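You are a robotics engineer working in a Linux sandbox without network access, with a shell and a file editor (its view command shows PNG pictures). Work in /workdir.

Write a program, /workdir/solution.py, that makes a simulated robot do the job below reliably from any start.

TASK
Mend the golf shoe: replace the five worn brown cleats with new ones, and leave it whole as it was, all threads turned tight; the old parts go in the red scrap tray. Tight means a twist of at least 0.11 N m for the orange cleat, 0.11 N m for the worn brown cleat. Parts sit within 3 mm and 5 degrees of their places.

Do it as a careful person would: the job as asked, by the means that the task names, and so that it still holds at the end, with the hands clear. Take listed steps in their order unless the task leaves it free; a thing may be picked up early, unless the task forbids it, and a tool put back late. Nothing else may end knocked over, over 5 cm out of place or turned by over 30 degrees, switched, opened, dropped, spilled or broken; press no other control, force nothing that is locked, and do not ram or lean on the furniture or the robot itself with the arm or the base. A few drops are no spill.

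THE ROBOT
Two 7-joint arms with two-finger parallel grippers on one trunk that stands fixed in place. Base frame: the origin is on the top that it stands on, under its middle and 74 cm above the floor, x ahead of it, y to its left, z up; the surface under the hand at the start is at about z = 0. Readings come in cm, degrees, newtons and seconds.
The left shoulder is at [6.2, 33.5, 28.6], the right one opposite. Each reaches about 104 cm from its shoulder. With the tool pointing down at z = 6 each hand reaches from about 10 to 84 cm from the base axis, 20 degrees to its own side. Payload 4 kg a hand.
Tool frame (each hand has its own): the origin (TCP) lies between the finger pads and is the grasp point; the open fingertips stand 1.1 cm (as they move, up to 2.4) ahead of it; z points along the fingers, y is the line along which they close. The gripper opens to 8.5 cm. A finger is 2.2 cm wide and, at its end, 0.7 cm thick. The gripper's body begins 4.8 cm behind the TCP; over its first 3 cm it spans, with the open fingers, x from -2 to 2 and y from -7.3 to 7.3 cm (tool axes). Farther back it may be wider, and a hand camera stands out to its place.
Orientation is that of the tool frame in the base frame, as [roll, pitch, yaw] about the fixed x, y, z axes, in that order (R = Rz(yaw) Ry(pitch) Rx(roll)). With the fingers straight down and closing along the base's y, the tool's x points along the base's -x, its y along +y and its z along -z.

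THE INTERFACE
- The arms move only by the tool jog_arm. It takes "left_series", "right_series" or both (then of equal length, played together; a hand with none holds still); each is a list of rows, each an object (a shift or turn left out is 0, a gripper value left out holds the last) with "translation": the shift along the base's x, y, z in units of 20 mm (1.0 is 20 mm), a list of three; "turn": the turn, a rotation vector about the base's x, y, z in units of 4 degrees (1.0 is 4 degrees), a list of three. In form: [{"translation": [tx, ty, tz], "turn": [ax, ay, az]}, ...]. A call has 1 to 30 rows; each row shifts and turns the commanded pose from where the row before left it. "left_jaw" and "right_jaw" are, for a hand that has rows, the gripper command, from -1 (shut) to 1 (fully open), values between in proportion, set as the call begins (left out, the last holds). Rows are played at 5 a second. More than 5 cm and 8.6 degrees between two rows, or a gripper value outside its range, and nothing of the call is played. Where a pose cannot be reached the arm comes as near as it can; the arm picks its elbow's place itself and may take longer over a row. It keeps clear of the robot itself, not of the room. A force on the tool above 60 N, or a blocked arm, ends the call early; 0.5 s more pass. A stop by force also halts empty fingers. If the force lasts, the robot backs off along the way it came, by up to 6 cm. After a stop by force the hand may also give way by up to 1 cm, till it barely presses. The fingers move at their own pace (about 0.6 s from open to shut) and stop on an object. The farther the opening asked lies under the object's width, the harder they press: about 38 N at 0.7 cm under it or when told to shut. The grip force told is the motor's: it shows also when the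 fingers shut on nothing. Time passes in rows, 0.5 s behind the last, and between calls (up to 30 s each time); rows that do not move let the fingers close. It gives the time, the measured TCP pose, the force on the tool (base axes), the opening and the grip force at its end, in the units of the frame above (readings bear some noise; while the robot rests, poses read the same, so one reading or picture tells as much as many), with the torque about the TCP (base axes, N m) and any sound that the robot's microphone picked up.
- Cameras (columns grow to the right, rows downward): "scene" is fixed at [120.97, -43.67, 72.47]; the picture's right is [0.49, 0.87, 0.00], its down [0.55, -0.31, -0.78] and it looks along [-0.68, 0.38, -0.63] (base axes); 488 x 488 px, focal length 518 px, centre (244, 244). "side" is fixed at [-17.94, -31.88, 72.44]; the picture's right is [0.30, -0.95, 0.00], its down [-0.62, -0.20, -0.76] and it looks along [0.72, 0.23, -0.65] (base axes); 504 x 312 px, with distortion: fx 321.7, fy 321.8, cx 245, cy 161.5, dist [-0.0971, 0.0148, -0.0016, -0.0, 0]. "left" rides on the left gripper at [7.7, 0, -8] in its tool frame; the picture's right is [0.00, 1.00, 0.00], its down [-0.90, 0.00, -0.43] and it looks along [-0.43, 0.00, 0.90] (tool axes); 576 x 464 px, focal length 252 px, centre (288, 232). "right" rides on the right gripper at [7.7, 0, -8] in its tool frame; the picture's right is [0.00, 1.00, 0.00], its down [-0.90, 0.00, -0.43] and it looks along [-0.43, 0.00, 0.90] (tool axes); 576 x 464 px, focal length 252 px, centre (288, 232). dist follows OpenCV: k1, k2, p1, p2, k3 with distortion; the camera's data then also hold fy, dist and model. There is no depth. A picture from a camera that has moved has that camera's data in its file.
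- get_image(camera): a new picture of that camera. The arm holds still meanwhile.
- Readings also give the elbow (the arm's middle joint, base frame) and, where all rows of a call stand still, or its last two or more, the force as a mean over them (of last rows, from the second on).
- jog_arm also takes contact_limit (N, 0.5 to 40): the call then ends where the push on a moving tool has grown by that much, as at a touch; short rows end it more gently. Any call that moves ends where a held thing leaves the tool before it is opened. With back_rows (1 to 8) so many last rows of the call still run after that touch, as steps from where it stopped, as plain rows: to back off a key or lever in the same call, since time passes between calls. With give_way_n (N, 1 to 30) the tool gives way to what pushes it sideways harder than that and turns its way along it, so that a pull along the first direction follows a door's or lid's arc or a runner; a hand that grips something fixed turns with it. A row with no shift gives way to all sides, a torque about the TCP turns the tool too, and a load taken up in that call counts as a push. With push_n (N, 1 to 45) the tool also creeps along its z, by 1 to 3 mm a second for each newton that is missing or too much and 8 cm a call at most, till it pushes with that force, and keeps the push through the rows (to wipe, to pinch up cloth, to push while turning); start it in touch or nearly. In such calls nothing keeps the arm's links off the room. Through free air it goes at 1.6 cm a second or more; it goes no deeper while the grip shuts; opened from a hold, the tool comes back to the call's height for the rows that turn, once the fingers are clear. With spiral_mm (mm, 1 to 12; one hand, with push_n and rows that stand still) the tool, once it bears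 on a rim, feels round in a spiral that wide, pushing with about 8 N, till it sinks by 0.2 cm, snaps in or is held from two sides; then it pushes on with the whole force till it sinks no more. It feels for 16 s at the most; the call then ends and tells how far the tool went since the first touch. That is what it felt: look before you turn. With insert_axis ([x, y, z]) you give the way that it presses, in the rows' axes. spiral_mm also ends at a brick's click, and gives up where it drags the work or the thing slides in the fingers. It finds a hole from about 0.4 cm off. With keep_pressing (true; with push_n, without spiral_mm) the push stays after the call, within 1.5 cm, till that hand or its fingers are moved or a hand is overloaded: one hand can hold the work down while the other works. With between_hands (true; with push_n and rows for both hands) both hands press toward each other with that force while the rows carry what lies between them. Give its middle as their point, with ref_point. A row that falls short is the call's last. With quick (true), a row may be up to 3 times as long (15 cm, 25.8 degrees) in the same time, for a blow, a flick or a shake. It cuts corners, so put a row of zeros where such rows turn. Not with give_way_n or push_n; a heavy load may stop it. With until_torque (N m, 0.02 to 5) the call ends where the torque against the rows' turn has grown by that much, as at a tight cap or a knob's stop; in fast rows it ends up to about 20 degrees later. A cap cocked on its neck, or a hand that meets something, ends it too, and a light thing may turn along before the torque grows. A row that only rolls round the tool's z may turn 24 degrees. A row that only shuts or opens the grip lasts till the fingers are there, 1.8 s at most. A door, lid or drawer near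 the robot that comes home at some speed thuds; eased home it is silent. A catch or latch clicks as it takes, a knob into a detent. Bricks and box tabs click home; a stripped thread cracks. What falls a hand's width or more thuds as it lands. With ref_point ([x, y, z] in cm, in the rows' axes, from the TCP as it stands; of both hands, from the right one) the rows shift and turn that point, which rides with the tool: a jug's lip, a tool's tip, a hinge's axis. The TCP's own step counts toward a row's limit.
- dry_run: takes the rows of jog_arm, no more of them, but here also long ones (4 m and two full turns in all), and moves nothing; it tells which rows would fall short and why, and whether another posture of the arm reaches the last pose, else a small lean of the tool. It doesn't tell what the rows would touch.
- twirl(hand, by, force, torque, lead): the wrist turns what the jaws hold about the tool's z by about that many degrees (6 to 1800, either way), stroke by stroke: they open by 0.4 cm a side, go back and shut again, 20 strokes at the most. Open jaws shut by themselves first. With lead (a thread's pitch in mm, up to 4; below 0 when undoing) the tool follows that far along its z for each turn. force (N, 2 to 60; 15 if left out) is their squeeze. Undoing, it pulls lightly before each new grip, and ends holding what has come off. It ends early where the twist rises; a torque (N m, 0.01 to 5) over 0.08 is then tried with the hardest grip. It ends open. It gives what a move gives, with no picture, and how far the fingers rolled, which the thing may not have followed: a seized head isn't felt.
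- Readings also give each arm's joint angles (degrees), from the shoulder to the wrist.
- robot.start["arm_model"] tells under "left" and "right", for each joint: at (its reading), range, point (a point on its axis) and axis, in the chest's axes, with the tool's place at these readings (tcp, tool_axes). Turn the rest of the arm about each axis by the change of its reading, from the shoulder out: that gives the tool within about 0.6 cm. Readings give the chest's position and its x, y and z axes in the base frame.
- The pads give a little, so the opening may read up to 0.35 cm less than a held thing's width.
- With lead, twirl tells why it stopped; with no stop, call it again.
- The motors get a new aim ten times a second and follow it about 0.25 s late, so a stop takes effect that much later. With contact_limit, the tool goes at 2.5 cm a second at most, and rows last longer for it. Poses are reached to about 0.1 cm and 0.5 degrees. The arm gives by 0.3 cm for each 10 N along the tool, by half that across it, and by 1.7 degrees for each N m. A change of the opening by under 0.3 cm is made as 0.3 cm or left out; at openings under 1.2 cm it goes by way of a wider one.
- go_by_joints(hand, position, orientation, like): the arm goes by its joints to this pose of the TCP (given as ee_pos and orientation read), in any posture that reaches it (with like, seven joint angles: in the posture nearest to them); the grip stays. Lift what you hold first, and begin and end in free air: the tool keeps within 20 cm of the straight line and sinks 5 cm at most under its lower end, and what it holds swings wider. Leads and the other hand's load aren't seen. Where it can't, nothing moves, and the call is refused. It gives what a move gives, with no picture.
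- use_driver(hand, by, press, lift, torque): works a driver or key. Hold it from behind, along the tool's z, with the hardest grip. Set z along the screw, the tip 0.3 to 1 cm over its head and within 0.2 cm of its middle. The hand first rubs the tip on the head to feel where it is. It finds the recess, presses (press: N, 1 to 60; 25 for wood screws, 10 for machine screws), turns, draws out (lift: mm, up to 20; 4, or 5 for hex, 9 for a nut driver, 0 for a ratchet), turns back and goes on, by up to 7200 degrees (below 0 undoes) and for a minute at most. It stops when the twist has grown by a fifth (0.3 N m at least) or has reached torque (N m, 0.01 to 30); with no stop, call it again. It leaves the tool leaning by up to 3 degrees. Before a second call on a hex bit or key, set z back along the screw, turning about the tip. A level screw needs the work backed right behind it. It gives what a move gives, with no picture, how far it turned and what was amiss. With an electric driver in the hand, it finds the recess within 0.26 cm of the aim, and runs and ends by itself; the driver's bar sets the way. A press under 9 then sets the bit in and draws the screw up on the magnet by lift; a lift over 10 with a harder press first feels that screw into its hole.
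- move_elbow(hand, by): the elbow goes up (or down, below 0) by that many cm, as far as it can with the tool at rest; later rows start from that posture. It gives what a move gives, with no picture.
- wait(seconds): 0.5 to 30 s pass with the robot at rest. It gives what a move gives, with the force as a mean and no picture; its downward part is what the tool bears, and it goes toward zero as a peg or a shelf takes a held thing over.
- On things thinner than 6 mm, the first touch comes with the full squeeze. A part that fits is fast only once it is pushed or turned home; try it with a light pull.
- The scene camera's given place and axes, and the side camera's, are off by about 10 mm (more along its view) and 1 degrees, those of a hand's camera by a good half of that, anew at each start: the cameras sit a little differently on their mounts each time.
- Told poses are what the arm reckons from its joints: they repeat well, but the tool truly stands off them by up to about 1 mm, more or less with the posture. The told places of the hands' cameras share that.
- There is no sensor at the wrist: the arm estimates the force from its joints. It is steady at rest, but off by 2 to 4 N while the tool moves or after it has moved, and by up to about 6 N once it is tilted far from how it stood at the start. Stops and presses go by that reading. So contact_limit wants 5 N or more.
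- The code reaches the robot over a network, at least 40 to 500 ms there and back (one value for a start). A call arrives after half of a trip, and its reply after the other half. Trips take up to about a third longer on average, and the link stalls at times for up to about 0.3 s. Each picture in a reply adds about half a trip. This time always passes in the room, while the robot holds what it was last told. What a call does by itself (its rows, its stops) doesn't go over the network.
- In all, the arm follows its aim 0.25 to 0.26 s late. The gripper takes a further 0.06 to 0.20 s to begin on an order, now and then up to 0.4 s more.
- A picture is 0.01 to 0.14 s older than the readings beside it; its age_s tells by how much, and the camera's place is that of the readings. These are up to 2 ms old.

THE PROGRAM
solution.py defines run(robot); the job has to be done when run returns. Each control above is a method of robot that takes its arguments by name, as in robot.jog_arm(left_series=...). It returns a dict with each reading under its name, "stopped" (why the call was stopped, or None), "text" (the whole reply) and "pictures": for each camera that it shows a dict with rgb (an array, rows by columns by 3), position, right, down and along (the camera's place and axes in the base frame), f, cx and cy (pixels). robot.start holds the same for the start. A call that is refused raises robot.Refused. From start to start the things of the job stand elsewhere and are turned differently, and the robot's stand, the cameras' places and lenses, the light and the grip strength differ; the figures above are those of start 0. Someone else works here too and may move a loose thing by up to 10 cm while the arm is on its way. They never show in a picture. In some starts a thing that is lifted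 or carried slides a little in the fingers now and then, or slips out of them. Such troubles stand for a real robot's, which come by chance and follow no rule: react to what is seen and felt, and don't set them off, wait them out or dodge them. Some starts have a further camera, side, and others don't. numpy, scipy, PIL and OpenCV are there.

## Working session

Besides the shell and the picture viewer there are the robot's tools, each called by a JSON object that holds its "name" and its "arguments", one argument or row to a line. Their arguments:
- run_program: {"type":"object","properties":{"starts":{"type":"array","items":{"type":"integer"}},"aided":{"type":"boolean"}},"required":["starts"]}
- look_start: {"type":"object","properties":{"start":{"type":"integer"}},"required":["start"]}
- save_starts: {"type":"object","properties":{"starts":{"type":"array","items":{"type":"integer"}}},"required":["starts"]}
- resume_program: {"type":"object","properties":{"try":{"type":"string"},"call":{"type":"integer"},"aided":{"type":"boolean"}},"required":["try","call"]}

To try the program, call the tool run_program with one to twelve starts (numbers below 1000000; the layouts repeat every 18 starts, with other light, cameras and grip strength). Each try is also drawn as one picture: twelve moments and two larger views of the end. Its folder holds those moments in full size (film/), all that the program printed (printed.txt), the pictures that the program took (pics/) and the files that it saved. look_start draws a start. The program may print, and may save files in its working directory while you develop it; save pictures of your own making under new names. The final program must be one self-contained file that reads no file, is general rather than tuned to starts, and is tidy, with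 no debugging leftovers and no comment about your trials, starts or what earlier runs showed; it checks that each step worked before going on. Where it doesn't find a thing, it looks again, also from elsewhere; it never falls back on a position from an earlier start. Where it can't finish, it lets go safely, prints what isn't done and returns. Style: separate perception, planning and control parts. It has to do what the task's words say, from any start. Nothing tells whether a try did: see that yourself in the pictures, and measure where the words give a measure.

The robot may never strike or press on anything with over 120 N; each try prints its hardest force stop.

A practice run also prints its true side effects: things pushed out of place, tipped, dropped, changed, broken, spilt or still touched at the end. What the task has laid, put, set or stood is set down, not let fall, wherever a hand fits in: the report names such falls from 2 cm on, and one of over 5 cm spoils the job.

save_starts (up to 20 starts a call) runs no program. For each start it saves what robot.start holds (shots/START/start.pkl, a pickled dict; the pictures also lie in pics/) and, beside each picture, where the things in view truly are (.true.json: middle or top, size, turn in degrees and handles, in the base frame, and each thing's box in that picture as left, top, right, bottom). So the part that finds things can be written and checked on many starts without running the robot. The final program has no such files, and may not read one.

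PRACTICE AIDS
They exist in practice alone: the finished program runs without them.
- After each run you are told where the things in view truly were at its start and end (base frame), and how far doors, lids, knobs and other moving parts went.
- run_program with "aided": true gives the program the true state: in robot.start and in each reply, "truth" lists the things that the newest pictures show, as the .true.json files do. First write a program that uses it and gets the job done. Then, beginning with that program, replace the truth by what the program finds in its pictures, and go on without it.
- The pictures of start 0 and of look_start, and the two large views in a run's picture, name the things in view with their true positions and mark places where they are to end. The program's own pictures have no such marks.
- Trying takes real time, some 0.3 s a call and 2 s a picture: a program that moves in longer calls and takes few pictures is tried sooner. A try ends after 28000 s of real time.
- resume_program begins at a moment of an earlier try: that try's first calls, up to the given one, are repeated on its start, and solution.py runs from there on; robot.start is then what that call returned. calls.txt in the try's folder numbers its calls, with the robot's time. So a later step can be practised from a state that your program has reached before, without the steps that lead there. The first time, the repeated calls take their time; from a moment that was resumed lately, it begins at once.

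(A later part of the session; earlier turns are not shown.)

```bash
cd /workdir && cat dev/p4*.py dev/p5*.py
```

```text
# ======================================================================================
# Planning
# ======================================================================================

def shoe_solids(shoe):
    outline = np.array(SOLE_OUTLINE)
    level = lambda scale, shift, z: np.c_[outline * scale + (shift, 0), np.full(len(outline), z)]
    body = np.r_[level(1, 0, SOLE_HEIGHT - 0.1), level(1, 0, 9.0), level((0.72, 0.88), -3.8, 5.5)]
    return [Solid(shoe(body), 0.1),
            Solid(shoe(corners((-13, 3.8), (-4.3, 4.3), (0, 7))), 0.1),
            Solid(shoe(corners((-13, 5.5), (-5.6, 5.6), (-1, 0.3)))),
            Solid(shoe(corners((-19.5, -13), (-2.4, 2.4), (0, 10.4))), 0.2)]


def leaflet_solids(leaflet):
    across = (-LEAFLET_WIDTH / 2, LEAFLET_WIDTH / 2)
    return [Solid(leaflet(np.r_[corners(across, (0, LEAFLET_FOOT), [0]),
                                corners(across, (LEAFLET_LEAN, LEAFLET_LEAN + 1), [LEAFLET_HEIGHT])]), 0.8)]


def holder_solids(holder):
    x, y = np.array(HOLDER_SIZE[:2]) / 2 + 0.1
    return [Solid(holder(corners((-x, x), (-y, y), (0, HOLDER_SIZE[2]))))]


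def tray_solids(tray):
    x, y = np.array(TRAY_SIZE[:2]) / 2 + 0.1
    wall, high = TRAY_WALL + 0.2, (0, TRAY_SIZE[2])
    walls = [corners((s * x, s * (x - wall)), (-y, y), high) for s in (-1, 1)]
    walls += [corners((-x, x), (s * y, s * (y - wall)), high) for s in (-1, 1)]
    return [Solid(tray(points)) for points in walls + [corners((-x, x), (-y, y), (0, TRAY_FLOOR))]]


def robot_solids(shoulders):
    column = lambda radius, top: np.r_[ring(radius, 0), ring(radius, top)]
    return ([Solid(column(4.9, 11)), Solid(column(3.6, 90))]
            + [Solid(column(5.5, 34) + (x, y, 0)) for x, y, _ in shoulders])


def cleat_solid(centre, margin=0.1):
    return Solid(np.r_[ring(CLEAT_RADIUS, -0.9), ring(CLEAT_RADIUS, HEAD_HALF)] + centre, margin)


@functools.lru_cache(None)
def hand_cloud(gap, loaded):
    """Points all over the hand, and how much room each of them wants."""
    clouds, wants = [], []
    for index, part in enumerate(hand_parts(gap)):
        finger = index in (0, 1, 3, 4)
        spacing, points = 0.55 if finger else 1.4, []
        for a, b, c in part[ConvexHull(part).simplices]:
            n = int(max(np.linalg.norm([a - b, b - c, c - a], axis=1)) / spacing) + 1
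            points += [(i * a + j * b + (n - i - j) * c) / n for i in range(n + 1) for j in range(n + 1 - i)]
        points = np.r_[part, points]
        _, first = np.unique(np.round(points / spacing), axis=0, return_index=True)
        clouds.append(points[np.union1d(first, np.arange(len(part)))])
        wants.append(np.full(len(clouds[-1]), 0.1 if finger else 0.4))
    if loaded:
        clouds.append(np.r_[ring(CLEAT_RADIUS, FINGER_TIP + 0.2), [(0, 0, FINGER_TIP + 0.7)]])
        wants.append(np.zeros(len(clouds[-1])))
    return np.vstack(clouds), np.concatenate(wants)


def tool_axes(heading, tilt=0.0):
    """Fingers down, the camera looking toward the heading; a positive tilt lifts the camera."""
    return turn_z(heading) @ turn_about([0, tilt, 0]) @ np.diag([-1.0, 1.0, -1.0])


def swing_and_heading(axes):
    """Splits the tool's axes into a lean from the vertical and a heading."""
    lean = turn_between(-UP, axes[:, 2])
    return rotation_vector(lean), azimuth(-(lean.T @ axes)[:, 0])


def straight(a, b, shift=1.0, turn=5.0):
    """Poses from a (left out) to b, at most so far apart."""
    rotvec = rotation_vector(b.R @ a.R.T)
    n = max(int(np.ceil(max(np.linalg.norm(b.p - a.p) / shift, np.linalg.norm(rotvec) / turn))), 1)
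    return [Pose(a.p + (b.p - a.p) * k / n, turn_about(rotvec * k / n) @ a.R) for k in range(1, n + 1)]


def about(pose, centre, rotvec, rise=0.0):
    """Poses that turn about a centre, rising evenly."""
    n = int(np.ceil(np.linalg.norm(rotvec) / 8))
    turns = [turn_about(np.asarray(rotvec, float) * k / n) for k in range(1, n + 1)]
    return [Pose(centre + R @ (pose.p - centre) + UP * rise * (k + 1) / n, R @ pose.R) for k, R in enumerate(turns)]


class Reach:
    """What an arm with its elbow up can reach."""
    NEAR, FAR = 26.0, 72.6

    def __init__(self, shoulder):
        self.shoulder = shoulder

    def wrist(self, pose):
        return pose.p - WRIST_BACK * pose.axis

    def elbow(self, pose):
        span = self.wrist(pose) - self.shoulder
        length, way = np.linalg.norm(span), unit(span)
        along = min((length ** 2 + UPPER_ARM ** 2 - FOREARM ** 2) / (2 * length), UPPER_ARM)
        return self.shoulder + along * way + np.sqrt(UPPER_ARM ** 2 - along ** 2) * unit(UP - way[2] * way)

    def wrist_angles(self, pose):
        """The last three joints: the forearm's twist, the wrist's bend and the hand's roll."""
        forearm = unit(self.wrist(pose) - self.elbow(pose))
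        across = unit(np.cross(UP, self.wrist(pose) - self.shoulder))
        hinge = pose.R.T @ np.cross(pose.axis, forearm)
        return (azimuth((pose.axis @ np.cross(across, forearm), pose.axis @ across)),
                angle_between(forearm, pose.axis), azimuth((hinge[1], -hinge[0])))

    def roll(self, pose):
        """How far the heading is from that with the camera on the far side."""
        return wrap(swing_and_heading(pose.R)[1] - azimuth(self.wrist(pose) - self.shoulder) - 180)

    def heading(self, point, roll=0.0):
        """The heading at which an upright tool over the point has this roll."""
        return azimuth(point - self.shoulder) + 180 + roll

    def slack(self, pose):
        """Roughly how many cm are left to the nearest limit, or to a straight wrist."""
        span = self.wrist(pose) - self.shoulder
        length, (twist, bend, roll) = np.linalg.norm(span), self.wrist_angles(pose)
        return min(self.FAR - length, length - self.NEAR, np.hypot(*span[:2]) - 12, (115 - abs(azimuth(span))) / 3,
                   (110 - bend) / 3, (bend - 10) / 3, (110 - abs(twist)) / 10, (145 - abs(roll)) / 8)

    def within(self, pose):
        """The pose, shifted level if that is needed to bring it into reach."""
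        span = self.wrist(pose) - self.shoulder
        length = np.clip(np.linalg.norm(span), self.NEAR, self.FAR)
        stretch = np.sqrt(max(length ** 2 - span[2] ** 2, 1)) / np.hypot(*span[:2])
        return pose.shifted((stretch - 1) * span * (1, 1, 0))

    def sweep(self, a, b):
        """Poses from a (left out) to b, round the shoulder and never through the last joint's stop."""
        def describe(pose):
            span = pose.p - self.shoulder
            return np.r_[np.hypot(*span[:2]), azimuth(span), pose.p[2], swing_and_heading(pose.R)[0], self.roll(pose)]

        first, change = describe(a), describe(b) - describe(a)
        turn = np.linalg.norm(change[3:6]) + abs(change[6] + change[1])
        n = int(max(np.linalg.norm(change[:3]) / 1.5, turn / 5)) + 1
        poses = []
        for k in range(1, n):
            radius, bearing, z, *swing, roll = first + change * k / n
            p, lean = self.shoulder * (1, 1, 0) + turn_z(bearing) @ (radius, 0, z), turn_about(swing)
            poses.append(self.within(Pose(p, lean @ tool_axes(self.heading(p + WRIST_BACK * lean[:, 2], roll)))))
        return poses + [b]


class Space:
    """Tells how much room a hand has among the solids."""
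    AMPLE = 3.0

    def __init__(self, reach, solids, gap=WORK_GAP, loaded=False, ground=0.0):
        self.reach, self.solids, self.gap, self.ground = reach, solids, gap, ground
        self.cloud, self.wants = hand_cloud(round(gap, 1), loaded)

    def room(self, pose):
        """The room to the ground, and to everything else."""
        wrist, elbow = self.reach.wrist(pose), self.reach.elbow(pose)
        arm = wrist + np.outer(np.linspace(0, 0.8, 7), elbow - wrist)
        points, wants = np.r_[pose(self.cloud), arm], np.r_[self.wants, np.full(len(arm), 5.6)]
        near = [s for s in self.solids if np.linalg.norm(s.middle - pose.p) < s.radius + 50]
        return ((points[:, 2] - wants).min() - self.ground,
                min([(s.distance(points) - wants).min() for s in near] + [self.AMPLE]))

    def clearance(self, pose):
        return min(self.room(pose))

    def exits(self, pose, height):
        """Ways from a pose up to a height: straight up, or first backing off along the tool."""
        if pose.p[2] >= height:
            return [[pose]]
        ways = []
        for back in (0, 6, 14) if pose.axis[2] > -0.99 else (0,):
            corner = pose.shifted(-back * pose.axis)
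            top = corner.shifted(UP * max(height - corner.p[2], 0))
            ways.append([pose] + [self.reach.within(p) for p in straight(pose, corner) + straight(corner, top)])
        floor = min(self.clearance(pose), 0.3) - 0.1
        return [way for way in ways if all(self.clearance(p) >= floor for p in way)][:1]

    def routes(self, start, goal):
        """Clear ways from start to goal, the lowest first; those that strain the wrist come last."""
        strained, ease = [], min(self.reach.slack(start), self.reach.slack(goal), 0) - 1
        for height in (-np.inf, 6, 11, 19, 24, 32, 40):
            for out, back in itertools.product(self.exits(start, height), self.exits(goal, height)):
                between = self.reach.sweep(out[-1], back[-1])
                floor = min(self.clearance(out[-1]), self.clearance(back[-1]), 1.2) - 0.05
                if (floor > 0.4 or len(between) < 5 or height >= 32) and all(self.clearance(p) >= floor for p in between):
                    route = out[1:] + between + back[-2::-1]
                    if all(self.reach.slack(p) > ease for p in route):
                        yield route
                    else:
                        strained.append(route)
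        yield from reversed(strained)

    def viewpoints(self, target, distance, now, others=(), steepness=0.6):
        """Poses from which the camera sees the target, the best first; others are earlier eyes."""
        rated = []
        for heading, tilt, stretch in itertools.product(range(0, 360, 20), (-35, -20, -5, 17.5, 35, 50, 65), (1, 1.3, 1.6)):
            axes = tool_axes(heading, tilt)
            sight = axes @ SIGHT
            pose = Pose(target - stretch * distance * sight - axes @ CAMERA_PLACE, axes)
            slack = self.reach.slack(pose)
            if slack > 0:
                apart = min((angle_between(sight, target - eye) for eye in others), default=90)
                effort = 0.12 * abs(self.reach.roll(pose) - self.reach.roll(now)) + 0.06 * abs(self.reach.roll(pose))
                rated.append((steepness * angle_between(sight, -UP) + 4 * max(38 - apart, 0)
                              + 4 * max(5 - slack, 0) + 120 * (stretch - 1) + effort, pose))
        for _, pose in sorted(rated, key=lambda item: item[0]):
            if self.clearance(pose) > 1.0 and in_sight(self.solids, pose(CAMERA_PLACE), target + ring(1.2, 0.3, 6)).all():
                yield pose


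# ---- What stands where ----------------------------------------------------------------

@dataclass(eq=False)
class Sighting:
    """A loose cleat: where it was seen, from how far, and how often taking it has failed."""
    kind: str
    p: np.ndarray
    distance: float
    failures: int = 0


class Layout:
    """What is known of the things on the table."""
    MOVABLE = {"leaflet": (LEAFLET, leaflet_solids), "holder": (HOLDER, holder_solids), "tray": (TRAY, tray_solids)}
    TABLE = ((-10, -85), (115, 85))

    def __init__(self, shoulders):
        self.robot = robot_solids(shoulders)
        self.shoe, self.shoe_solids = None, []
        self.places, self.place_solids = {}, {}
        self.sockets = [None] * len(SOCKETS)
        self.loose, self.overviews = [], []
        self.watched = set()  # the kinds of loose cleats that each picture is searched for
        self.ground = LEAFLET_HEIGHT + 0.5  # the hands stay above this till the table is surveyed

    def set_shoe(self, pose):
        self.shoe, self.shoe_solids = pose, shoe_solids(pose)

    def set_place(self, name, pose):
        self.places[name], self.place_solids[name] = pose, self.MOVABLE[name][1](pose)

    def socket(self, index):
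        return self.shoe((*SOCKETS[index], SOLE_HEIGHT))

    def socket_under(self, cleat):
        """The index of the socket that a cleat stands in, if it does."""
        return next((i for i in range(len(SOCKETS)) if cleat.axis[2] > 0.97
                     and np.linalg.norm((cleat.p - self.socket(i) - 0.6 * UP) * (2, 2, 1)) < 0.7), None)

    def furniture(self, *but):
        return self.robot + self.shoe_solids + [s for name, solids in self.place_solids.items()
                                                if name not in but for s in solids]

    def solids(self, but=None):
        """Everything, but for a cleat at the given point."""
        centres = [s.p for s in self.loose] + [self.socket(i) + UP * HEAD_HALF
                                               for i, kind in enumerate(self.sockets) if kind in (NEW, WORN)]
        return self.furniture() + [cleat_solid(c) for c in centres if but is None or np.linalg.norm(c - but) > 1.5]

    def is_over(self, name, size, point, margin=0.0):
        return name in self.places and (abs(self.places[name].local(point)[:2]) < np.array(size[:2]) / 2 - margin).all()

    def in_tray(self, point):
        return point[2] < SOLE_HEIGHT / 2 and self.is_over("tray", TRAY_SIZE, point, TRAY_WALL)

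    def scrapped(self):
        return [s for s in self.loose if s.kind == WORN and self.in_tray(s.p)]

    def strays(self, kind):
        """The loose cleats that are still to be taken."""
        return [s for s in self.loose if s.kind == kind and s.failures < 4 and s not in self.scrapped()]

    def is_bare(self, point, radius):
        """Whether there is table, and nothing else, around the point."""
        around = point * (1, 1, 0) + np.r_[ring(radius, 0), ring(radius / 2, 0)]
        return (min(solid.distance(point * (1, 1, 0) + UP) for solid in self.solids()) > radius
                and evidence(self.overviews, "blue", around, self.furniture()).min() > 0.1)

    def settled(self, cleat, sight):
        """The cleat, moved along a line of sight onto what it rests on, if that is near."""
        floors = [TRAY_FLOOR if self.in_tray(cleat.p) else 0.0, SOLE_HEIGHT]
        if self.is_over("holder", HOLDER_SIZE, cleat.p):
            floors += [HOLDER_SIZE[2], HOLDER_SIZE[2] - STEM_LENGTH]
        rise = min((self.shoe.p[2] + floor + resting_height(cleat.axis) - cleat.p[2] for floor in floors), key=abs)
        return cleat.shifted(sight * rise / sight[2]) if abs(rise) < 0.6 else cleat

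    def notice(self, view, held=()):
        """Takes in what a view shows; held are the solids of what is in the fingers."""
        for name in list(self.places):
            self.follow_place(view, name, held)
        screens = self.furniture("holder", "tray") + list(held)
        for kind in self.watched:
            self.update_loose(view, kind, self.cleats_in(view, kind, screens), self.furniture() + list(held))

    def agreement(self, view, name, held=(), pose=None):
        return agreement(view, self.MOVABLE[name][0], pose or self.places[name], self.furniture(name) + list(held))

    def follow_place(self, view, name, held=(), doubt=0.6):
        """Finds a thing anew if the view shows that it has been moved."""
        share, fit = self.agreement(view, name, held)
        if share > 0.4 and fit < doubt:
            before = self.places[name]
            pose, _ = locate([view], self.MOVABLE[name][0], before.p, 11, self.furniture(name) + list(held))
            share, better = self.agreement(view, name, held, pose)
            if share > 0.5 and better > max(0.65, fit + 0.15):
                for sighting in self.scrapped() if name == "tray" else ():
                    sighting.p = sighting.p + pose.p - before.p
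                self.set_place(name, pose)

    def cleats_in(self, view, kind, screens):
        eye, found = view.camera.p, []
        for point in spot_cleats(view, kind, *self.TABLE, 0.9):
            raised = point + (eye - point) * (HOLDER_SIZE[2] - 0.2) / (eye[2] - point[2])
            point = raised if self.is_over("holder", HOLDER_SIZE, raised, 0.7) else point
            if in_sight(screens, eye, point + ring(0.6, 0, 4)).sum() > 2:
                found.append(point)
        seated = [self.socket(i) for i, held in enumerate(self.sockets) if held != EMPTY]
        for point in spot_cleats(view, kind, self.shoe.p - 18, self.shoe.p + 18, SOLE_HEIGHT + 0.6):
            on_sole = cv2.pointPolygonTest(np.float32(SOLE_OUTLINE), tuple(self.shoe.local(point)[:2]), True) > 0.3
            if (on_sole and in_sight(screens, eye, point + ring(1.0, 0, 4)).all()
                    and all(np.linalg.norm((point - s)[:2]) > 1.9 for s in seated)):
                found.append(point)
        return found

    def update_loose(self, view, kind, points, screens):
        unseen = [s for s in self.loose if s.kind == kind]
        for point in points:
            distance = np.linalg.norm(point - view.camera.p)
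            twin = min(unseen, key=lambda s: np.linalg.norm(s.p - point), default=None)
            if twin is None or np.linalg.norm(twin.p - point) > 2.4:
                self.loose.append(Sighting(kind, point, distance))
                continue
            unseen.remove(twin)
            if distance < 1.3 * twin.distance:
                twin.p, twin.distance = point, distance
        for s in unseen:
            near_enough = np.linalg.norm(s.p - view.camera.p) < max(1.1 * s.distance, 32)
            if near_enough and is_plain(view, s.p) and view.sees(s.p + ring(2.0, 0.2), screens).min() > 0.9:
                self.loose.remove(s)

    def forget(self, point):
        self.loose = [s for s in self.loose if np.linalg.norm(s.p - point) > 1.9]

    def remember(self, kind, point, failures=0):
        self.forget(point)
        self.loose.append(Sighting(kind, point, 15.0, failures))
        return self.loose[-1]


# ---- Grasps: a cleat is held by its rim; its angle in the hand is 0 if the stem points ahead

LOW_TILT, HIGH_TILT = -40.0, 63.0
GRASP_TILTS = (-40, -30, -20, -10, 0, 10, 20, 30, 37, 45, 52, 58, 63)
APPROACH, LIFT = 4.5, 0.8
GOOD_HOLD = 0.35  # how far inside the pads' edges a cleat's origin should be
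STROKE = 150.0


def angle_in_hand(axis):
    return azimuth((-axis[2], axis[0]))


def is_square(held):
    """Whether a cleat that is held so can be screwed in."""
    return angle_between(held.axis, -UP) < 6 and abs(held.p[0]) < 0.7 and -0.05 < FINGER_TIP - held.p[2] < 0.65


def resting_height(axis):
    """How far a cleat's origin is above its lowest point."""
    level = np.hypot(*axis[:2])
    return max(CLEAT_RADIUS * level + HEAD_HALF * abs(axis[2]), STEM_RADIUS * level + (HEAD_HALF + STEM_LENGTH) * axis[2])


def way_to_rest(angle):
    """The most upright lean at which a cleat held at this angle can rest, and the tool's tilt for it."""
    return next((lean, wrap(angle - lean)) for lean in (0, -90, 90, 180)
                if LOW_TILT - 4 <= wrap(angle - lean) <= HIGH_TILT + 4)


def next_tilt(lean):
    """The tilt of the grasp by which a cleat at rest at this lean comes nearer to upright."""
    return {0: 0.0, 90: HIGH_TILT - 90}.get(lean, HIGH_TILT)


def pad_point(tilt, room, angle=None):
    """Where on the pads to take a cleat that has this much room under it, and how well it is held there.

    Given the angle in the hand, the fingers also leave room for setting it down later.
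    """
    x, depth = np.meshgrid(np.arange(-0.9, 0.91, 0.05), np.arange(-0.1, 0.71, 0.05))

    def drop(tilt):
        return (FINGER_HALF_WIDTH + np.sign(tilt) * x) * abs(np.sin(np.radians(tilt))) + depth * np.cos(np.radians(tilt))

    hold = np.minimum(np.minimum(FINGER_HALF_WIDTH - abs(x), depth), GOOD_HOLD)
    merit = hold - 0.05 * abs(x) - 0.02 * depth - 10 * np.maximum(drop(tilt) - room, 0)
    if angle is not None:
        lean, later = way_to_rest(angle)
        merit -= 0.6 * np.maximum(drop(later) - resting_height(turn_about([0, lean, 0]) @ UP) + 0.12, 0)
    best = np.unravel_index(np.argmax(merit), merit.shape)
    return np.array([x[best], 0, FINGER_TIP - depth[best]]), float(merit[best])


def grasp_way(grasp):
    """The poses from where the approach begins to the grasp, and those of lifting and leaving."""
    before, lifted = grasp.shifted(-APPROACH * grasp.axis), grasp.shifted(LIFT * UP)
    return [before] + straight(before, grasp, 1.5), [lifted] + straight(lifted, before.shifted(LIFT * UP), 1.5)


def plan_grasps(space, cleat, kind, least_room):
    """Tool poses that take the cleat, the best first."""
    level = np.cross(cleat.axis, UP) if abs(cleat.axis[2]) < 0.999 else (0, 1, 0)
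    rated = []
    for bearing in range(0, 360, 10):
        y = turn_about(bearing * cleat.axis) @ unit(level)
        if abs(y[2]) > 0.45:
            continue
        steepest = unit(-UP + y[2] * y)
        plumb = np.column_stack([np.cross(y, steepest), y, steepest])
        aligned = -angle_in_hand(plumb.T @ cleat.axis)
        for tilt in GRASP_TILTS + ((aligned,) if 1 < abs(aligned) and LOW_TILT < aligned < HIGH_TILT else ()):
            axes = turn_about(tilt * y) @ plumb
            slack = space.reach.slack(Pose(cleat.p - (FINGER_TIP - GOOD_HOLD) * axes[:, 2], axes))
            if slack < 0.3:
                continue
            angle = angle_in_hand(axes.T @ cleat.axis) if kind == NEW else None
            regrips = 0 if angle is None or abs(angle) < 4 else 1 + abs(way_to_rest(angle)[0]) // 90
            for spare in (0.2, 0.42, 0.65):
                point, hold = pad_point(tilt, resting_height(cleat.axis) - spare - abs(y[2]) * (space.gap / 2 + 0.75), angle)
                grasp = Pose(cleat.p - axes @ point, axes)
                ground, room = space.room(grasp)
                if hold > -0.02 and ground > 0 and room > least_room:
                    rated.append((100 * regrips + 0.5 * abs(tilt) + 450 * max(0.25 - hold, 0) + 60 * (GOOD_HOLD - hold)
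                                  + 30 * max(1.2 - room, 0) + 4 * max(5 - slack, 0) + 100 * abs(y[2]), grasp))
                    break
    for _, grasp in sorted(rated, key=lambda item: item[0]):
        poses = sum(grasp_way(grasp), [])
        if all(space.clearance(p) > min(least_room, 0) and space.reach.slack(p) > -0.5 for p in poses):
            yield grasp


@dataclass
class Regrip:
    """Setting a held cleat down and taking it anew: the two tool poses, and the cleat at rest."""
    release: Pose
    grasp: Pose
    cleat: Pose

    def swing(self):
        """The way of the open fingers from one pose to the other, on both sides of the cleat all along."""
        rotvec = rotation_vector(self.grasp.R @ self.release.R.T)
        first, last = self.release.local(self.cleat.p), self.grasp.local(self.cleat.p)
        poses = []
        for share in np.linspace(0, 1, int(np.linalg.norm(rotvec) / 6) + 2):
            axes = turn_about(share * rotvec) @ self.release.R
            pose = Pose(self.cleat.p - axes @ (first + share * (last - first)), axes)
            tips = pose(corners((-FINGER_HALF_WIDTH, FINGER_HALF_WIDTH), [0], [FINGER_TIP]))
            poses.append(pose.shifted(UP * max(0.45 - tips[:, 2].min(), 0)))
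        return poses


def regrip_at(place, heading, held):
    """The regrip at a place on the table that brings a held cleat nearer to stem ahead."""
    lean, tilt = way_to_rest(angle_in_hand(held.axis))
    height = resting_height(turn_about([0, lean, 0]) @ UP)
    point, _ = pad_point(next_tilt(lean), height - 0.2, wrap(next_tilt(lean) + lean))
    spot, first, second = place + UP * height, tool_axes(heading, tilt), tool_axes(heading, next_tilt(lean))
    return Regrip(Pose(spot - first @ held.p, first), Pose(spot - second @ point, second), Pose(spot, first @ held.R))


def plan_staging(space, layout, held, now, taker=None):
    """Bare places, with headings, for a regrip, the best first; taker is another arm that must reach them."""
    reach, rated = space.reach, []
    for radius, bearing in itertools.product(range(34, 82, 4), range(-96, 97, 6)):
        place = reach.shoulder * (1, 1, 0) + turn_z(bearing) @ (radius, 0, layout.shoe.p[2])
        if taker and taker.slack(Pose(place + 3 * UP, tool_axes(taker.heading(place)))) < 2:
            continue
        if np.linalg.norm(place - layout.shoe.p) > 50 or not layout.is_bare(place, 5.5):
            continue
        for roll in range(-100, 101, 20):
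            plan = regrip_at(place, reach.heading(place, roll), held)
            slack = min(reach.slack(p) for p in [plan.release] + straight(plan.release, plan.grasp, 10, 30))
            if slack > 0.5:
                rated.append((0.5 * np.linalg.norm(place - now.p) + 0.3 * np.linalg.norm(place - layout.shoe.p)
                              + 0.1 * abs(reach.roll(plan.release) - reach.roll(now)) + 6 * max(5 - slack, 0),
                              place, reach.heading(place, roll), plan))
    for _, place, heading, plan in sorted(rated, key=lambda item: item[0]):
        if all(space.room(p)[1] > 1.5 for p in plan.swing()[::2] + [plan.grasp]):
            yield place, heading


def plan_scrapping(space, layout, held):
    """Tool poses that set a held cleat on the tray's floor, clear of those in it; the best first."""
    tray, rated = layout.places["tray"], []
    others = [s.p for s in layout.loose if layout.in_tray(s.p)]
    for x, y, heading, tilt in itertools.product((-4.2, -2.1, 0, 2.1, 4.2), (-2.4, 0, 2.4), range(0, 360, 30),
                                                 (0, -12, 12, 24, 36)):
        axes = tool_axes(tray.yaw + heading, tilt)
        spot = tray((x, y, TRAY_FLOOR + max(resting_height(axes @ held.axis), 1.0)))
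        pose = Pose(spot - axes @ held.p, axes)
        slack = space.reach.slack(pose)
        if slack > 0.3:
            apart = min((np.linalg.norm((p - spot)[:2]) for p in others), default=9)
            rated.append((abs(tilt) + 3 * max(4 - slack, 0) + 25 * max(3.8 - apart, 0) - np.hypot(x, y), pose))
    for least_room in (0.3, -0.3):
        for _, pose in sorted(rated, key=lambda item: item[0]):
            if all(space.clearance(pose.shifted(UP * z)) > least_room for z in (0.5, 2, 4)):
                yield pose


def plan_stroke(space, socket, angle):
    """The tool's axes at the beginning of a stroke by this angle over a socket."""
    def ease(middle):
        poses = [Pose(socket + UP * (FINGER_TIP + 1.5), tool_axes(space.reach.heading(socket, middle + angle * share)))
                 for share in np.linspace(-0.5, 0.5, 7)]
        return min(min(space.reach.slack(p), 10 * space.clearance(p), 2) for p in poses)

    return tool_axes(space.reach.heading(socket, max((0, -25, 25, -50, 50), key=ease) - angle / 2))
```

```bash
cd /workdir && cat dev/p6*.py dev/p8*.py dev/dbg.py
```

```text
# ======================================================================================
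# Control
# ======================================================================================

def shoulder_of(start, side):
    first, second = np.array(start["arm_model"][side]["point"][:2])
    return np.array(start["chest position"]) + np.r_[first[:2], second[2]] @ np.array(start["chest axes"])


def thinned(start, poses, shift, turn):
    """As few poses as follow the way closely with steps of at most this size."""
    way = [start]
    for pose in poses:
        way += straight(way[-1], pose, shift, turn)
    kept, first = [], 0
    for i in range(1, len(way) - 1):
        chord = way[i + 1].p - way[first].p
        length = max(np.linalg.norm(chord), 1e-6)
        bulge = max(np.linalg.norm(np.cross(p.p - way[first].p, chord)) / length for p in way[first + 1:i + 1])
        doubles_back = (way[i + 1].p - way[i].p) @ (way[i].p - way[first].p) < -1e-4
        if (length > shift or bulge > 0.1 or doubles_back
                or np.linalg.norm(rotation_vector(way[i + 1].R @ way[first].R.T)) > turn):
            kept.append(way[i])
            first = i
    return kept + [way[-1]]


def rows_between(poses):
    return [{"translation": ((b.p - a.p) / 2).tolist(), "turn": (rotation_vector(b.R @ a.R.T) / 4).tolist()}
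            for a, b in zip(poses, poses[1:])]


class Arm:
    """One arm: its readings, its moves and its camera."""
    MAX_ROWS = 30

    def __init__(self, robot, side):
        self.robot, self.side = robot, side
        self.reach = Reach(shoulder_of(robot.start, side))
        self.note(robot.start)
        self.mount = Mount(told_pose(robot.start["pictures"][side]).inverse() @ self.pose)

    def note(self, reply):
        reading = lambda name: np.array(reply[f"{self.side}_{name}"], float)
        axes = Rotation.from_euler("xyz", reading("orientation"), degrees=True).as_matrix()
        self.pose = Pose(reading("ee_pos"), axes)
        self.force, self.moment, self.gap = reading("force"), reading("moment"), float(reading("finger_gap"))
        self.elbow, self.joints = reading("elbow"), reading("joint angles")
        return reply["stopped"]

    def jog(self, rows, **options):
        """Plays the rows; tells why they were stopped, if they were."""
        for i in range(0, len(rows), self.MAX_ROWS):
            stopped = self.note(self.robot.jog_arm(**{f"{self.side}_series": rows[i:i + self.MAX_ROWS]}, **options))
            if stopped:
                return stopped
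        return None

    def follow(self, poses, step=1.0, turn=8.2, **options):
        return self.jog(rows_between([self.pose] + thinned(self.pose, poses, step, turn)) + [{}], **options)

    def shift(self, by, step=0.5, **options):
        return self.follow([self.pose.shifted(by)], step, **options)

    def twist(self, centre, angle, rise=0.0, **options):
        return self.follow(about(self.pose, centre, angle * UP, rise), **options)

    def feel_toward(self, pose, step, sure=0.3):
        """Moves gently till it touches something; a touch more than sure short of the pose is tried again."""
        for _ in range(3):
            before = self.pose.p
            if (not self.follow([pose], step, contact_limit=6) or np.linalg.norm(pose.p - self.pose.p) < sure
                    or np.linalg.norm(self.pose.p - before) < 0.25):
                break
        return float(np.linalg.norm(pose.p - self.pose.p))

    def can_follow(self, poses):
        picks = np.unique(np.linspace(0, len(poses) - 1, self.MAX_ROWS).round().astype(int))
        rows = rows_between([self.pose] + [poses[i] for i in picks])
        try:
            return "every row is in reach" in self.robot.dry_run(**{f"{self.side}_series": rows})["text"]
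        except self.robot.Refused:
            return False

    def is_at(self, pose, shift=0.6, turn=3.0):
        return (np.linalg.norm(pose.p - self.pose.p) < shift
                and np.linalg.norm(rotation_vector(pose.R @ self.pose.R.T)) < turn)

    def raise_elbow(self):
        sag = self.reach.elbow(self.pose)[2] - self.elbow[2]
        if sag > 3:
            with contextlib.suppress(self.robot.Refused):
                self.note(self.robot.move_elbow(hand=self.side, by=float(min(sag, 20))))

    def is_wound_up(self):
        return abs(self.joints[2]) > 110 or abs(self.joints[4]) > 115 or self.joints[5] < 0 or abs(self.joints[6]) > 165

    def unwind(self, pose):
        """Goes to a pose in free air by the joints, into a plain posture with the elbow up."""
        bearing = azimuth(pose.p - self.reach.shoulder)
        like = [bearing if self.side == "right" else -bearing, 20, 0, 90, 0, 70, 0]
        angles = Rotation.from_matrix(pose.R).as_euler("xyz", degrees=True)
        with contextlib.suppress(self.robot.Refused):
            self.note(self.robot.go_by_joints(hand=self.side, position=pose.p.tolist(),
                                              orientation=angles.tolist(), like=like))

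    def set_gap(self, gap):
        self.jog([{}] * 3, **{f"{self.side}_jaw": 2 * gap / FULL_GAP - 1})

    def picture(self):
        view = View(self.robot.get_image(camera=self.side)["pictures"][self.side], self.mount, self.gap)
        self.pose = view.tool
        return view


class Job:
    """The whole repair: it always takes the step that is due, so a failed one is simply tried again."""
    MAX_SETBACKS, MAX_LOOKS = 30, 30
    LEAST_FIT = {"shoe": 0.6, "leaflet": 0.45, "holder": 0.6, "tray": 0.6}
    GRASP_LEVELS = ((WORK_GAP, 0.15), (NARROW_GAP, 0.05), (NARROW_GAP, -0.3), (NARROW_GAP, -0.8))  # gap, least room

    def __init__(self, robot):
        self.robot = robot
        self.layout = Layout([shoulder_of(robot.start, side) for side in ("left", "right")])
        self.main, self.helper = (Hand(robot, side, self.layout) for side in ("right", "left"))
        self.hand = None  # the one that is at work
        self.worn_count = 0
        self.tight, self.half_in = set(), set()
        self.surveyed = self.audited = self.worn_given_up = False

    def do(self):
        setbacks = 0
        while step := self.next_step():
            try:
                step()
            except (Trouble, self.robot.Refused) as trouble:
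                print("Setback:", trouble)
                setbacks += 1
                if setbacks > self.MAX_SETBACKS:
                    raise Trouble("too many setbacks") from trouble
                if self.hand:
                    self.hand.recover()

    def next_step(self):
        layout, sockets = self.layout, self.layout.sockets
        if not self.surveyed:
            return self.survey
        if self.hand.kind:
            return self.hand_over if self.hand is self.helper else self.fit if self.hand.kind == NEW else self.hand.scrap
        if self.worn_astray() > 0 and not self.worn_given_up:
            return lambda: self.fetch(WORN)
        for index, kind in enumerate(sockets):
            if kind == NEW and index not in self.tight:
                return lambda: self.tighten(index)
        if EMPTY in sockets:
            return lambda: self.fetch(NEW)
        if WORN in sockets:
            return lambda: self.use(self.main).unscrew(sockets.index(WORN))
        return None if self.audited else self.audit

    def worn_astray(self):
        return self.worn_count - self.layout.sockets.count(WORN) - len(self.layout.scrapped())

    def use(self, hand):
        """Puts a hand to work, the other being parked."""
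        if hand is not self.hand:
            self.hand.park()
            self.hand = hand
            hand.open()
        if hand.shoe is None:
            watched, self.layout.watched = self.layout.watched, set()
            try:
                hand.study_sole()
            finally:
                self.layout.watched = watched
        self.layout.set_shoe(hand.shoe)
        return hand

    # ---- Finding things

    def survey(self):
        layout = self.layout
        if self.hand is None:
            self.choose_hands()
        self.hand.open()
        self.overlook([layout.shoe((x, y, 0)) for x, y in ((0, -22), (0, 0), (-22, 0), (0, 20), (28, 10), (28, -10))])
        shoe = self.find("shoe", SHOE, layout.overviews)
        if shoe is None:
            raise Trouble("the shoe was not found")
        layout.set_shoe(shoe)
        self.find_places(layout.overviews)
        layout.ground = 0.0
        views = self.hand.study_sole()
        for view in layout.overviews:
            view.update()
        layout.overviews += views
        self.find_places(layout.overviews)
        layout.sockets[:] = [socket_state(views, layout.socket(i)) for i in range(len(SOCKETS))]
        if None in layout.sockets or "tray" not in layout.places:
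            raise Trouble("the tray or a socket was not seen")
        self.worn_count = layout.sockets.count(WORN)
        layout.watched = {NEW}
        for view in layout.overviews:
            layout.notice(view)
        self.surveyed = True

    def choose_hands(self):
        """The arm nearer to the shoe does the work; the other one gets out of its way."""
        hands = {hand.arm.side: hand for hand in (self.main, self.helper)}
        views = [View(picture, hands[name].arm.mount, hands[name].arm.gap) if name in hands else View(picture)
                 for name, picture in self.robot.start["pictures"].items()]
        shoe, _ = max((locate([view], SHOE, (45, 0), 55) for view in views), key=lambda found: found[1])
        self.layout.set_shoe(shoe)
        self.main, self.helper = sorted(hands.values(), key=lambda hand: np.linalg.norm(hand.reach.shoulder - shoe.p))
        self.helper.park()
        self.hand = self.main

    def overlook(self, targets):
        views = [self.hand.look_at(np.array(target, float), 50) for target in targets]
        self.layout.overviews += [view for view in views if view]

    def find(self, name, template, views):
        """The pose of a large thing, if need be from further views; None if it is nowhere."""
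        layout, known = self.layout, len(self.layout.overviews)
        screens = layout.robot if name == "shoe" else layout.robot + layout.shoe_solids
        around, within = (layout.shoe((25, 0, 0)), 20) if name == "holder" else (layout.shoe.p, 45)
        for target in [None, (30, -35, 0), (75, -25, 0), (75, 25, 0), (30, 35, 0), (25, 0, 0)]:
            if target:
                self.overlook([target])
            pose, fit = locate(views + layout.overviews[known:], template, around, within + 20 * bool(target), screens)
            if fit > self.LEAST_FIT[name]:
                return pose
        return None

    def find_places(self, views):
        for name, (template, _) in self.layout.MOVABLE.items():
            pose = self.find(name, template, list(views))
            if pose:
                self.layout.set_place(name, pose)

    def search(self, kind):
        """Looks over the table, outward from the likeliest place, till a missing cleat is seen."""
        layout = self.layout
        layout.watched.add(kind)
        found = lambda: layout.strays(kind) or (kind == WORN and self.worn_astray() <= 0)
        around = self.hand.let_go_at if self.hand.let_go_at is not None else layout.shoe((20, 0, 0))
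        (left, near), (right, far) = layout.TABLE
        cells = np.r_[corners(np.arange(left, right, 2.0), np.arange(near, far, 2.0), [0.9]),
                      [layout.socket(i) + UP for i in range(len(SOCKETS))]]
        cells = cells[np.min([solid.distance(cells) for solid in layout.furniture("holder", "tray")], axis=0) > 0.8]
        cells = cells[np.argsort(np.linalg.norm((cells - around)[:, :2], axis=1))]
        for hand in (self.main, self.helper):
            self.use(hand).open()
            unseen, tried = np.ones(len(cells), bool), np.zeros(len(cells), bool)
            for _ in range(self.MAX_LOOKS):
                if found() or not (unseen & ~tried).any():
                    break
                target = cells[unseen & ~tried][0]
                view = hand.look_at(target, 30)
                tried |= np.linalg.norm(cells - target, axis=1) < 5
                if view:
                    sights = view.camera.p - cells
                    plain = (np.linalg.norm(sights, axis=1) < 50) & (sights[:, 2] > 0.5 * np.linalg.norm(sights, axis=1))
                    unseen &= ~(plain & (view.sees(cells[:, None], layout.furniture())[:, 0] > 0.9))
            if found():
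                return True
            cells = cells[unseen]
        return False

    # ---- The steps

    def fetch(self, kind):
        """Takes up a loose cleat."""
        layout = self.layout
        if not layout.strays(kind):
            if self.search(kind):
                return
            if kind == NEW:
                raise Unfinished("no further new cleat was found")
            self.worn_given_up = True
            return
        sighting = min(layout.strays(kind), key=lambda s: (s.failures, np.linalg.norm(s.p - self.hand.arm.pose.p)))
        sighting.failures += 1
        hands = [self.hand] + [hand for hand in (self.main, self.helper) if hand is not self.hand]
        hands.sort(key=lambda hand: (hand is self.helper) != (sighting.failures == 3))
        hand = self.use(hands[0])
        cleat = hand.examine(sighting)
        sighting = layout.remember(kind, cleat.p, sighting.failures)
        if (index := layout.socket_under(cleat)) is not None:
            layout.forget(cleat.p)
            layout.sockets[index] = kind
            return
        for (gap, room), taker in itertools.product(self.GRASP_LEVELS, hands):
            if next(plan_grasps(taker.space(cleat.p, gap), cleat, kind, room), None):
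                if taker is not hand:
                    cleat = self.use(taker).examine(sighting)
                taker.pick(cleat, kind, plan_grasps(taker.space(cleat.p, gap), cleat, kind, room - 0.2 * (taker is not hand)), gap)
                return
        raise Trouble("there is no room to take the cleat")

    def hand_over(self):
        self.helper.put_aside(self.main.reach)

    def fit(self):
        hand, index = self.hand, self.layout.sockets.index(EMPTY)
        if not hand.measure_load():
            hand.put_aside()
        elif not is_square(hand.held):
            hand.regrip()
        else:
            hand.start_thread(index)
            self.half_in.add(index)

    def tighten(self, index):
        hand, strokes_due = self.use(self.main), int(index in self.half_in)
        self.half_in.discard(index)
        if hand.tighten(index, strokes_due):
            self.tight.add(index)
        else:
            hand.unscrew(index)

    def audit(self):
        """Looks the sole and the tray over once more; what is amiss then becomes the next step."""
        layout, hand = self.layout, self.use(self.main)
        views = [hand.look_at(layout.shoe((x, 0, SOLE_HEIGHT)), 24) for x in (-6, 6)]
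        for index in range(len(SOCKETS)):
            layout.sockets[index] = socket_state([v for v in views if v], layout.socket(index)) or layout.sockets[index]
        self.tight = {index for index in self.tight if layout.sockets[index] == NEW}
        layout.watched.add(WORN)
        hand.look_at(layout.places["tray"].p, 22)
        self.audited = len(self.tight) == len(SOCKETS) and (self.worn_astray() <= 0 or self.worn_given_up)

    def leave(self):
        """Lays down what is held and takes the hand clear."""
        if self.hand is None:
            return
        for step in (self.hand.recover, lambda: self.hand.kind and self.hand.put_aside(), self.hand.park):
            with contextlib.suppress(Trouble, self.robot.Refused):
                step()

    def left_to_do(self):
        sockets = self.layout.sockets
        if not self.surveyed:
            return ["the whole repair"]
        counts = {"worn cleats to take out": sockets.count(WORN), "empty sockets": sockets.count(EMPTY),
                  "new cleats to tighten": sockets.count(NEW) - len(self.tight), "worn cleats not in the tray": self.worn_astray()}
        return [f"{what}: {count}" for what, count in counts.items() if count > 0]


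def run(robot):
    job = Job(robot)
    try:
        job.do()
    except (Trouble, Unfinished, robot.Refused) as reason:
        print("Stopping:", reason)
    job.leave()
    undone = job.left_to_do()
    print("Not done - " + "; ".join(undone) if undone else "Done: all cleats are new and tight, the worn ones are in the tray.")


# ---- debugging hooks (not in the final file)
import time as _time, pickle as _pickle
np.set_printoptions(precision=2, suppress=True, linewidth=220)
_LOG = open('debug.txt', 'w'); _T0 = _time.time(); _DEPTH = [0]; _STATE = {}
def _fmt(x):
    if isinstance(x, Pose): return f'<{x.p} ax{x.axis} y{x.yaw:.0f}>'
    if isinstance(x, Sighting): return f'S({x.kind} {x.p} f{x.failures})'
    if isinstance(x, float): return f'{x:.2f}'
    if isinstance(x, tuple): return '(' + ' '.join(_fmt(y) for y in x) + ')'
    if isinstance(x, (np.ndarray, int, str, bool, np.bool_, type(None))): return str(x)
    return '.'
def _log(*a):
    print(f"{_STATE.get('n', 0):4d} {_STATE.get('t', 0):5.0f}s " + '  ' * _DEPTH[0] + ' '.join(str(x) for x in a), file=_LOG, flush=True)
def _trace(owner, name, enter=True):
    f = getattr(owner, name) if owner else globals()[name]
    def g(*a, **k):
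        args = ' '.join(_fmt(x) for x in a if _fmt(x) != '.')
        if enter: _log('>', name, args)
        _DEPTH[0] += 1; t = _time.process_time()
        try: r = f(*a, **k)
        except Exception as e:
            _DEPTH[0] -= 1; _log('!', name, repr(e)[:150]); raise
        _DEPTH[0] -= 1
        if not enter or r is not None: _log('<', name, '' if enter else args, '->', _fmt(r), f'[{_time.process_time() - t:.1f}]')
        return r
    setattr(owner, name, g) if owner else globals().__setitem__(name, g)
for _n in 'park recover study_sole examine pick take set_down lay_down put_aside regrip scrap unscrew start_thread seat_stem is_tight tighten back_off'.split(): _trace(Hand, _n)
for _n in 'comes_away turn_on spin aim'.split(): _trace(Hand, _n, False)
for _n in 'survey search fetch audit leave'.split(): _trace(Job, _n)
for _n in 'find_cleat find_in_hand find_again calibrate'.split(): _trace(None, _n, False)
_trace(Layout, 'set_place', False); _trace(Arm, 'unwind')
_feel = Arm.feel_toward
def _f(self, pose, *a):
    r = _feel(self, pose, *a); _log('feel', pose.p, 'short %.2f' % r, 'F', self.force); return r
Arm.feel_toward = _f
_travel = Hand.travel
def _t(self, goal):
    t = _time.process_time(); r = _travel(self, goal)
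    if not r or self.arm.is_wound_up(): _log('travel', self.arm.side, _fmt(goal), r, self.arm.pose.p, self.arm.joints)
    return r
Hand.travel = _t
_PICS = []
class _Spy:
    def __init__(self, robot): self._r = robot; self.start = robot.start; self.Refused = robot.Refused
    def __getattr__(self, name):
        f = getattr(self._r, name)
        def g(**k):
            r = f(**k); _STATE['n'] = _STATE.get('n', 0) + 1
            if 't' in r: _STATE['t'] = r['t']
            if r.get('stopped'): _log('stopped:', r['stopped'][:110])
            if name == 'dry_run' and 'every row' not in r['text']: _log('dry:', r['text'][:170])
            if name == 'get_image':
                _STATE['truth'] = r.get('truth')
                job = _STATE['job']; h = job.hand or job.main
                near = sorted([t for t in r.get('truth') or [] if 'centre' in t and 'cleat' in t['name']], key=lambda t: np.linalg.norm(t['centre'] - h.arm.pose.p))[:1]
                _log('pic', len(_PICS), h.arm.pose.p, 'gap', h.arm.gap, [(t['name'][:4], t['centre'], t['yaw'], t['tilt']) for t in near])
                p = dict(r['pictures'][k['camera']]); p['rgb'] = cv2.imencode('.png', p['rgb'])[1]
                _PICS.append((p, k['camera'], h.arm.gap, h.arm.mount.tool.p, h.arm.mount.tool.R, h.arm.mount.error, r.get('truth'), _STATE['n']))
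            return r
        return g
_init = Job.__init__
def _i(self, robot): _init(self, robot); _STATE['job'] = self
Job.__init__ = _i
_run = run
def run(robot):
    try: _run(_Spy(robot))
    finally:
        L = _STATE['job'].layout
        _log('loose', [_fmt(s) for s in L.loose])
        _pickle.dump((_PICS, L.shoe and (L.shoe.p, L.shoe.yaw), {k: (v.p, v.yaw) for k, v in L.places.items()}), open('pics.pkl', 'wb'))
        print(f"calls {_STATE['n']} pics {len(_PICS)} sim {_STATE['t']:.0f}s real {_time.time() - _T0:.0f}s cpu {_time.process_time():.0f}s")
```

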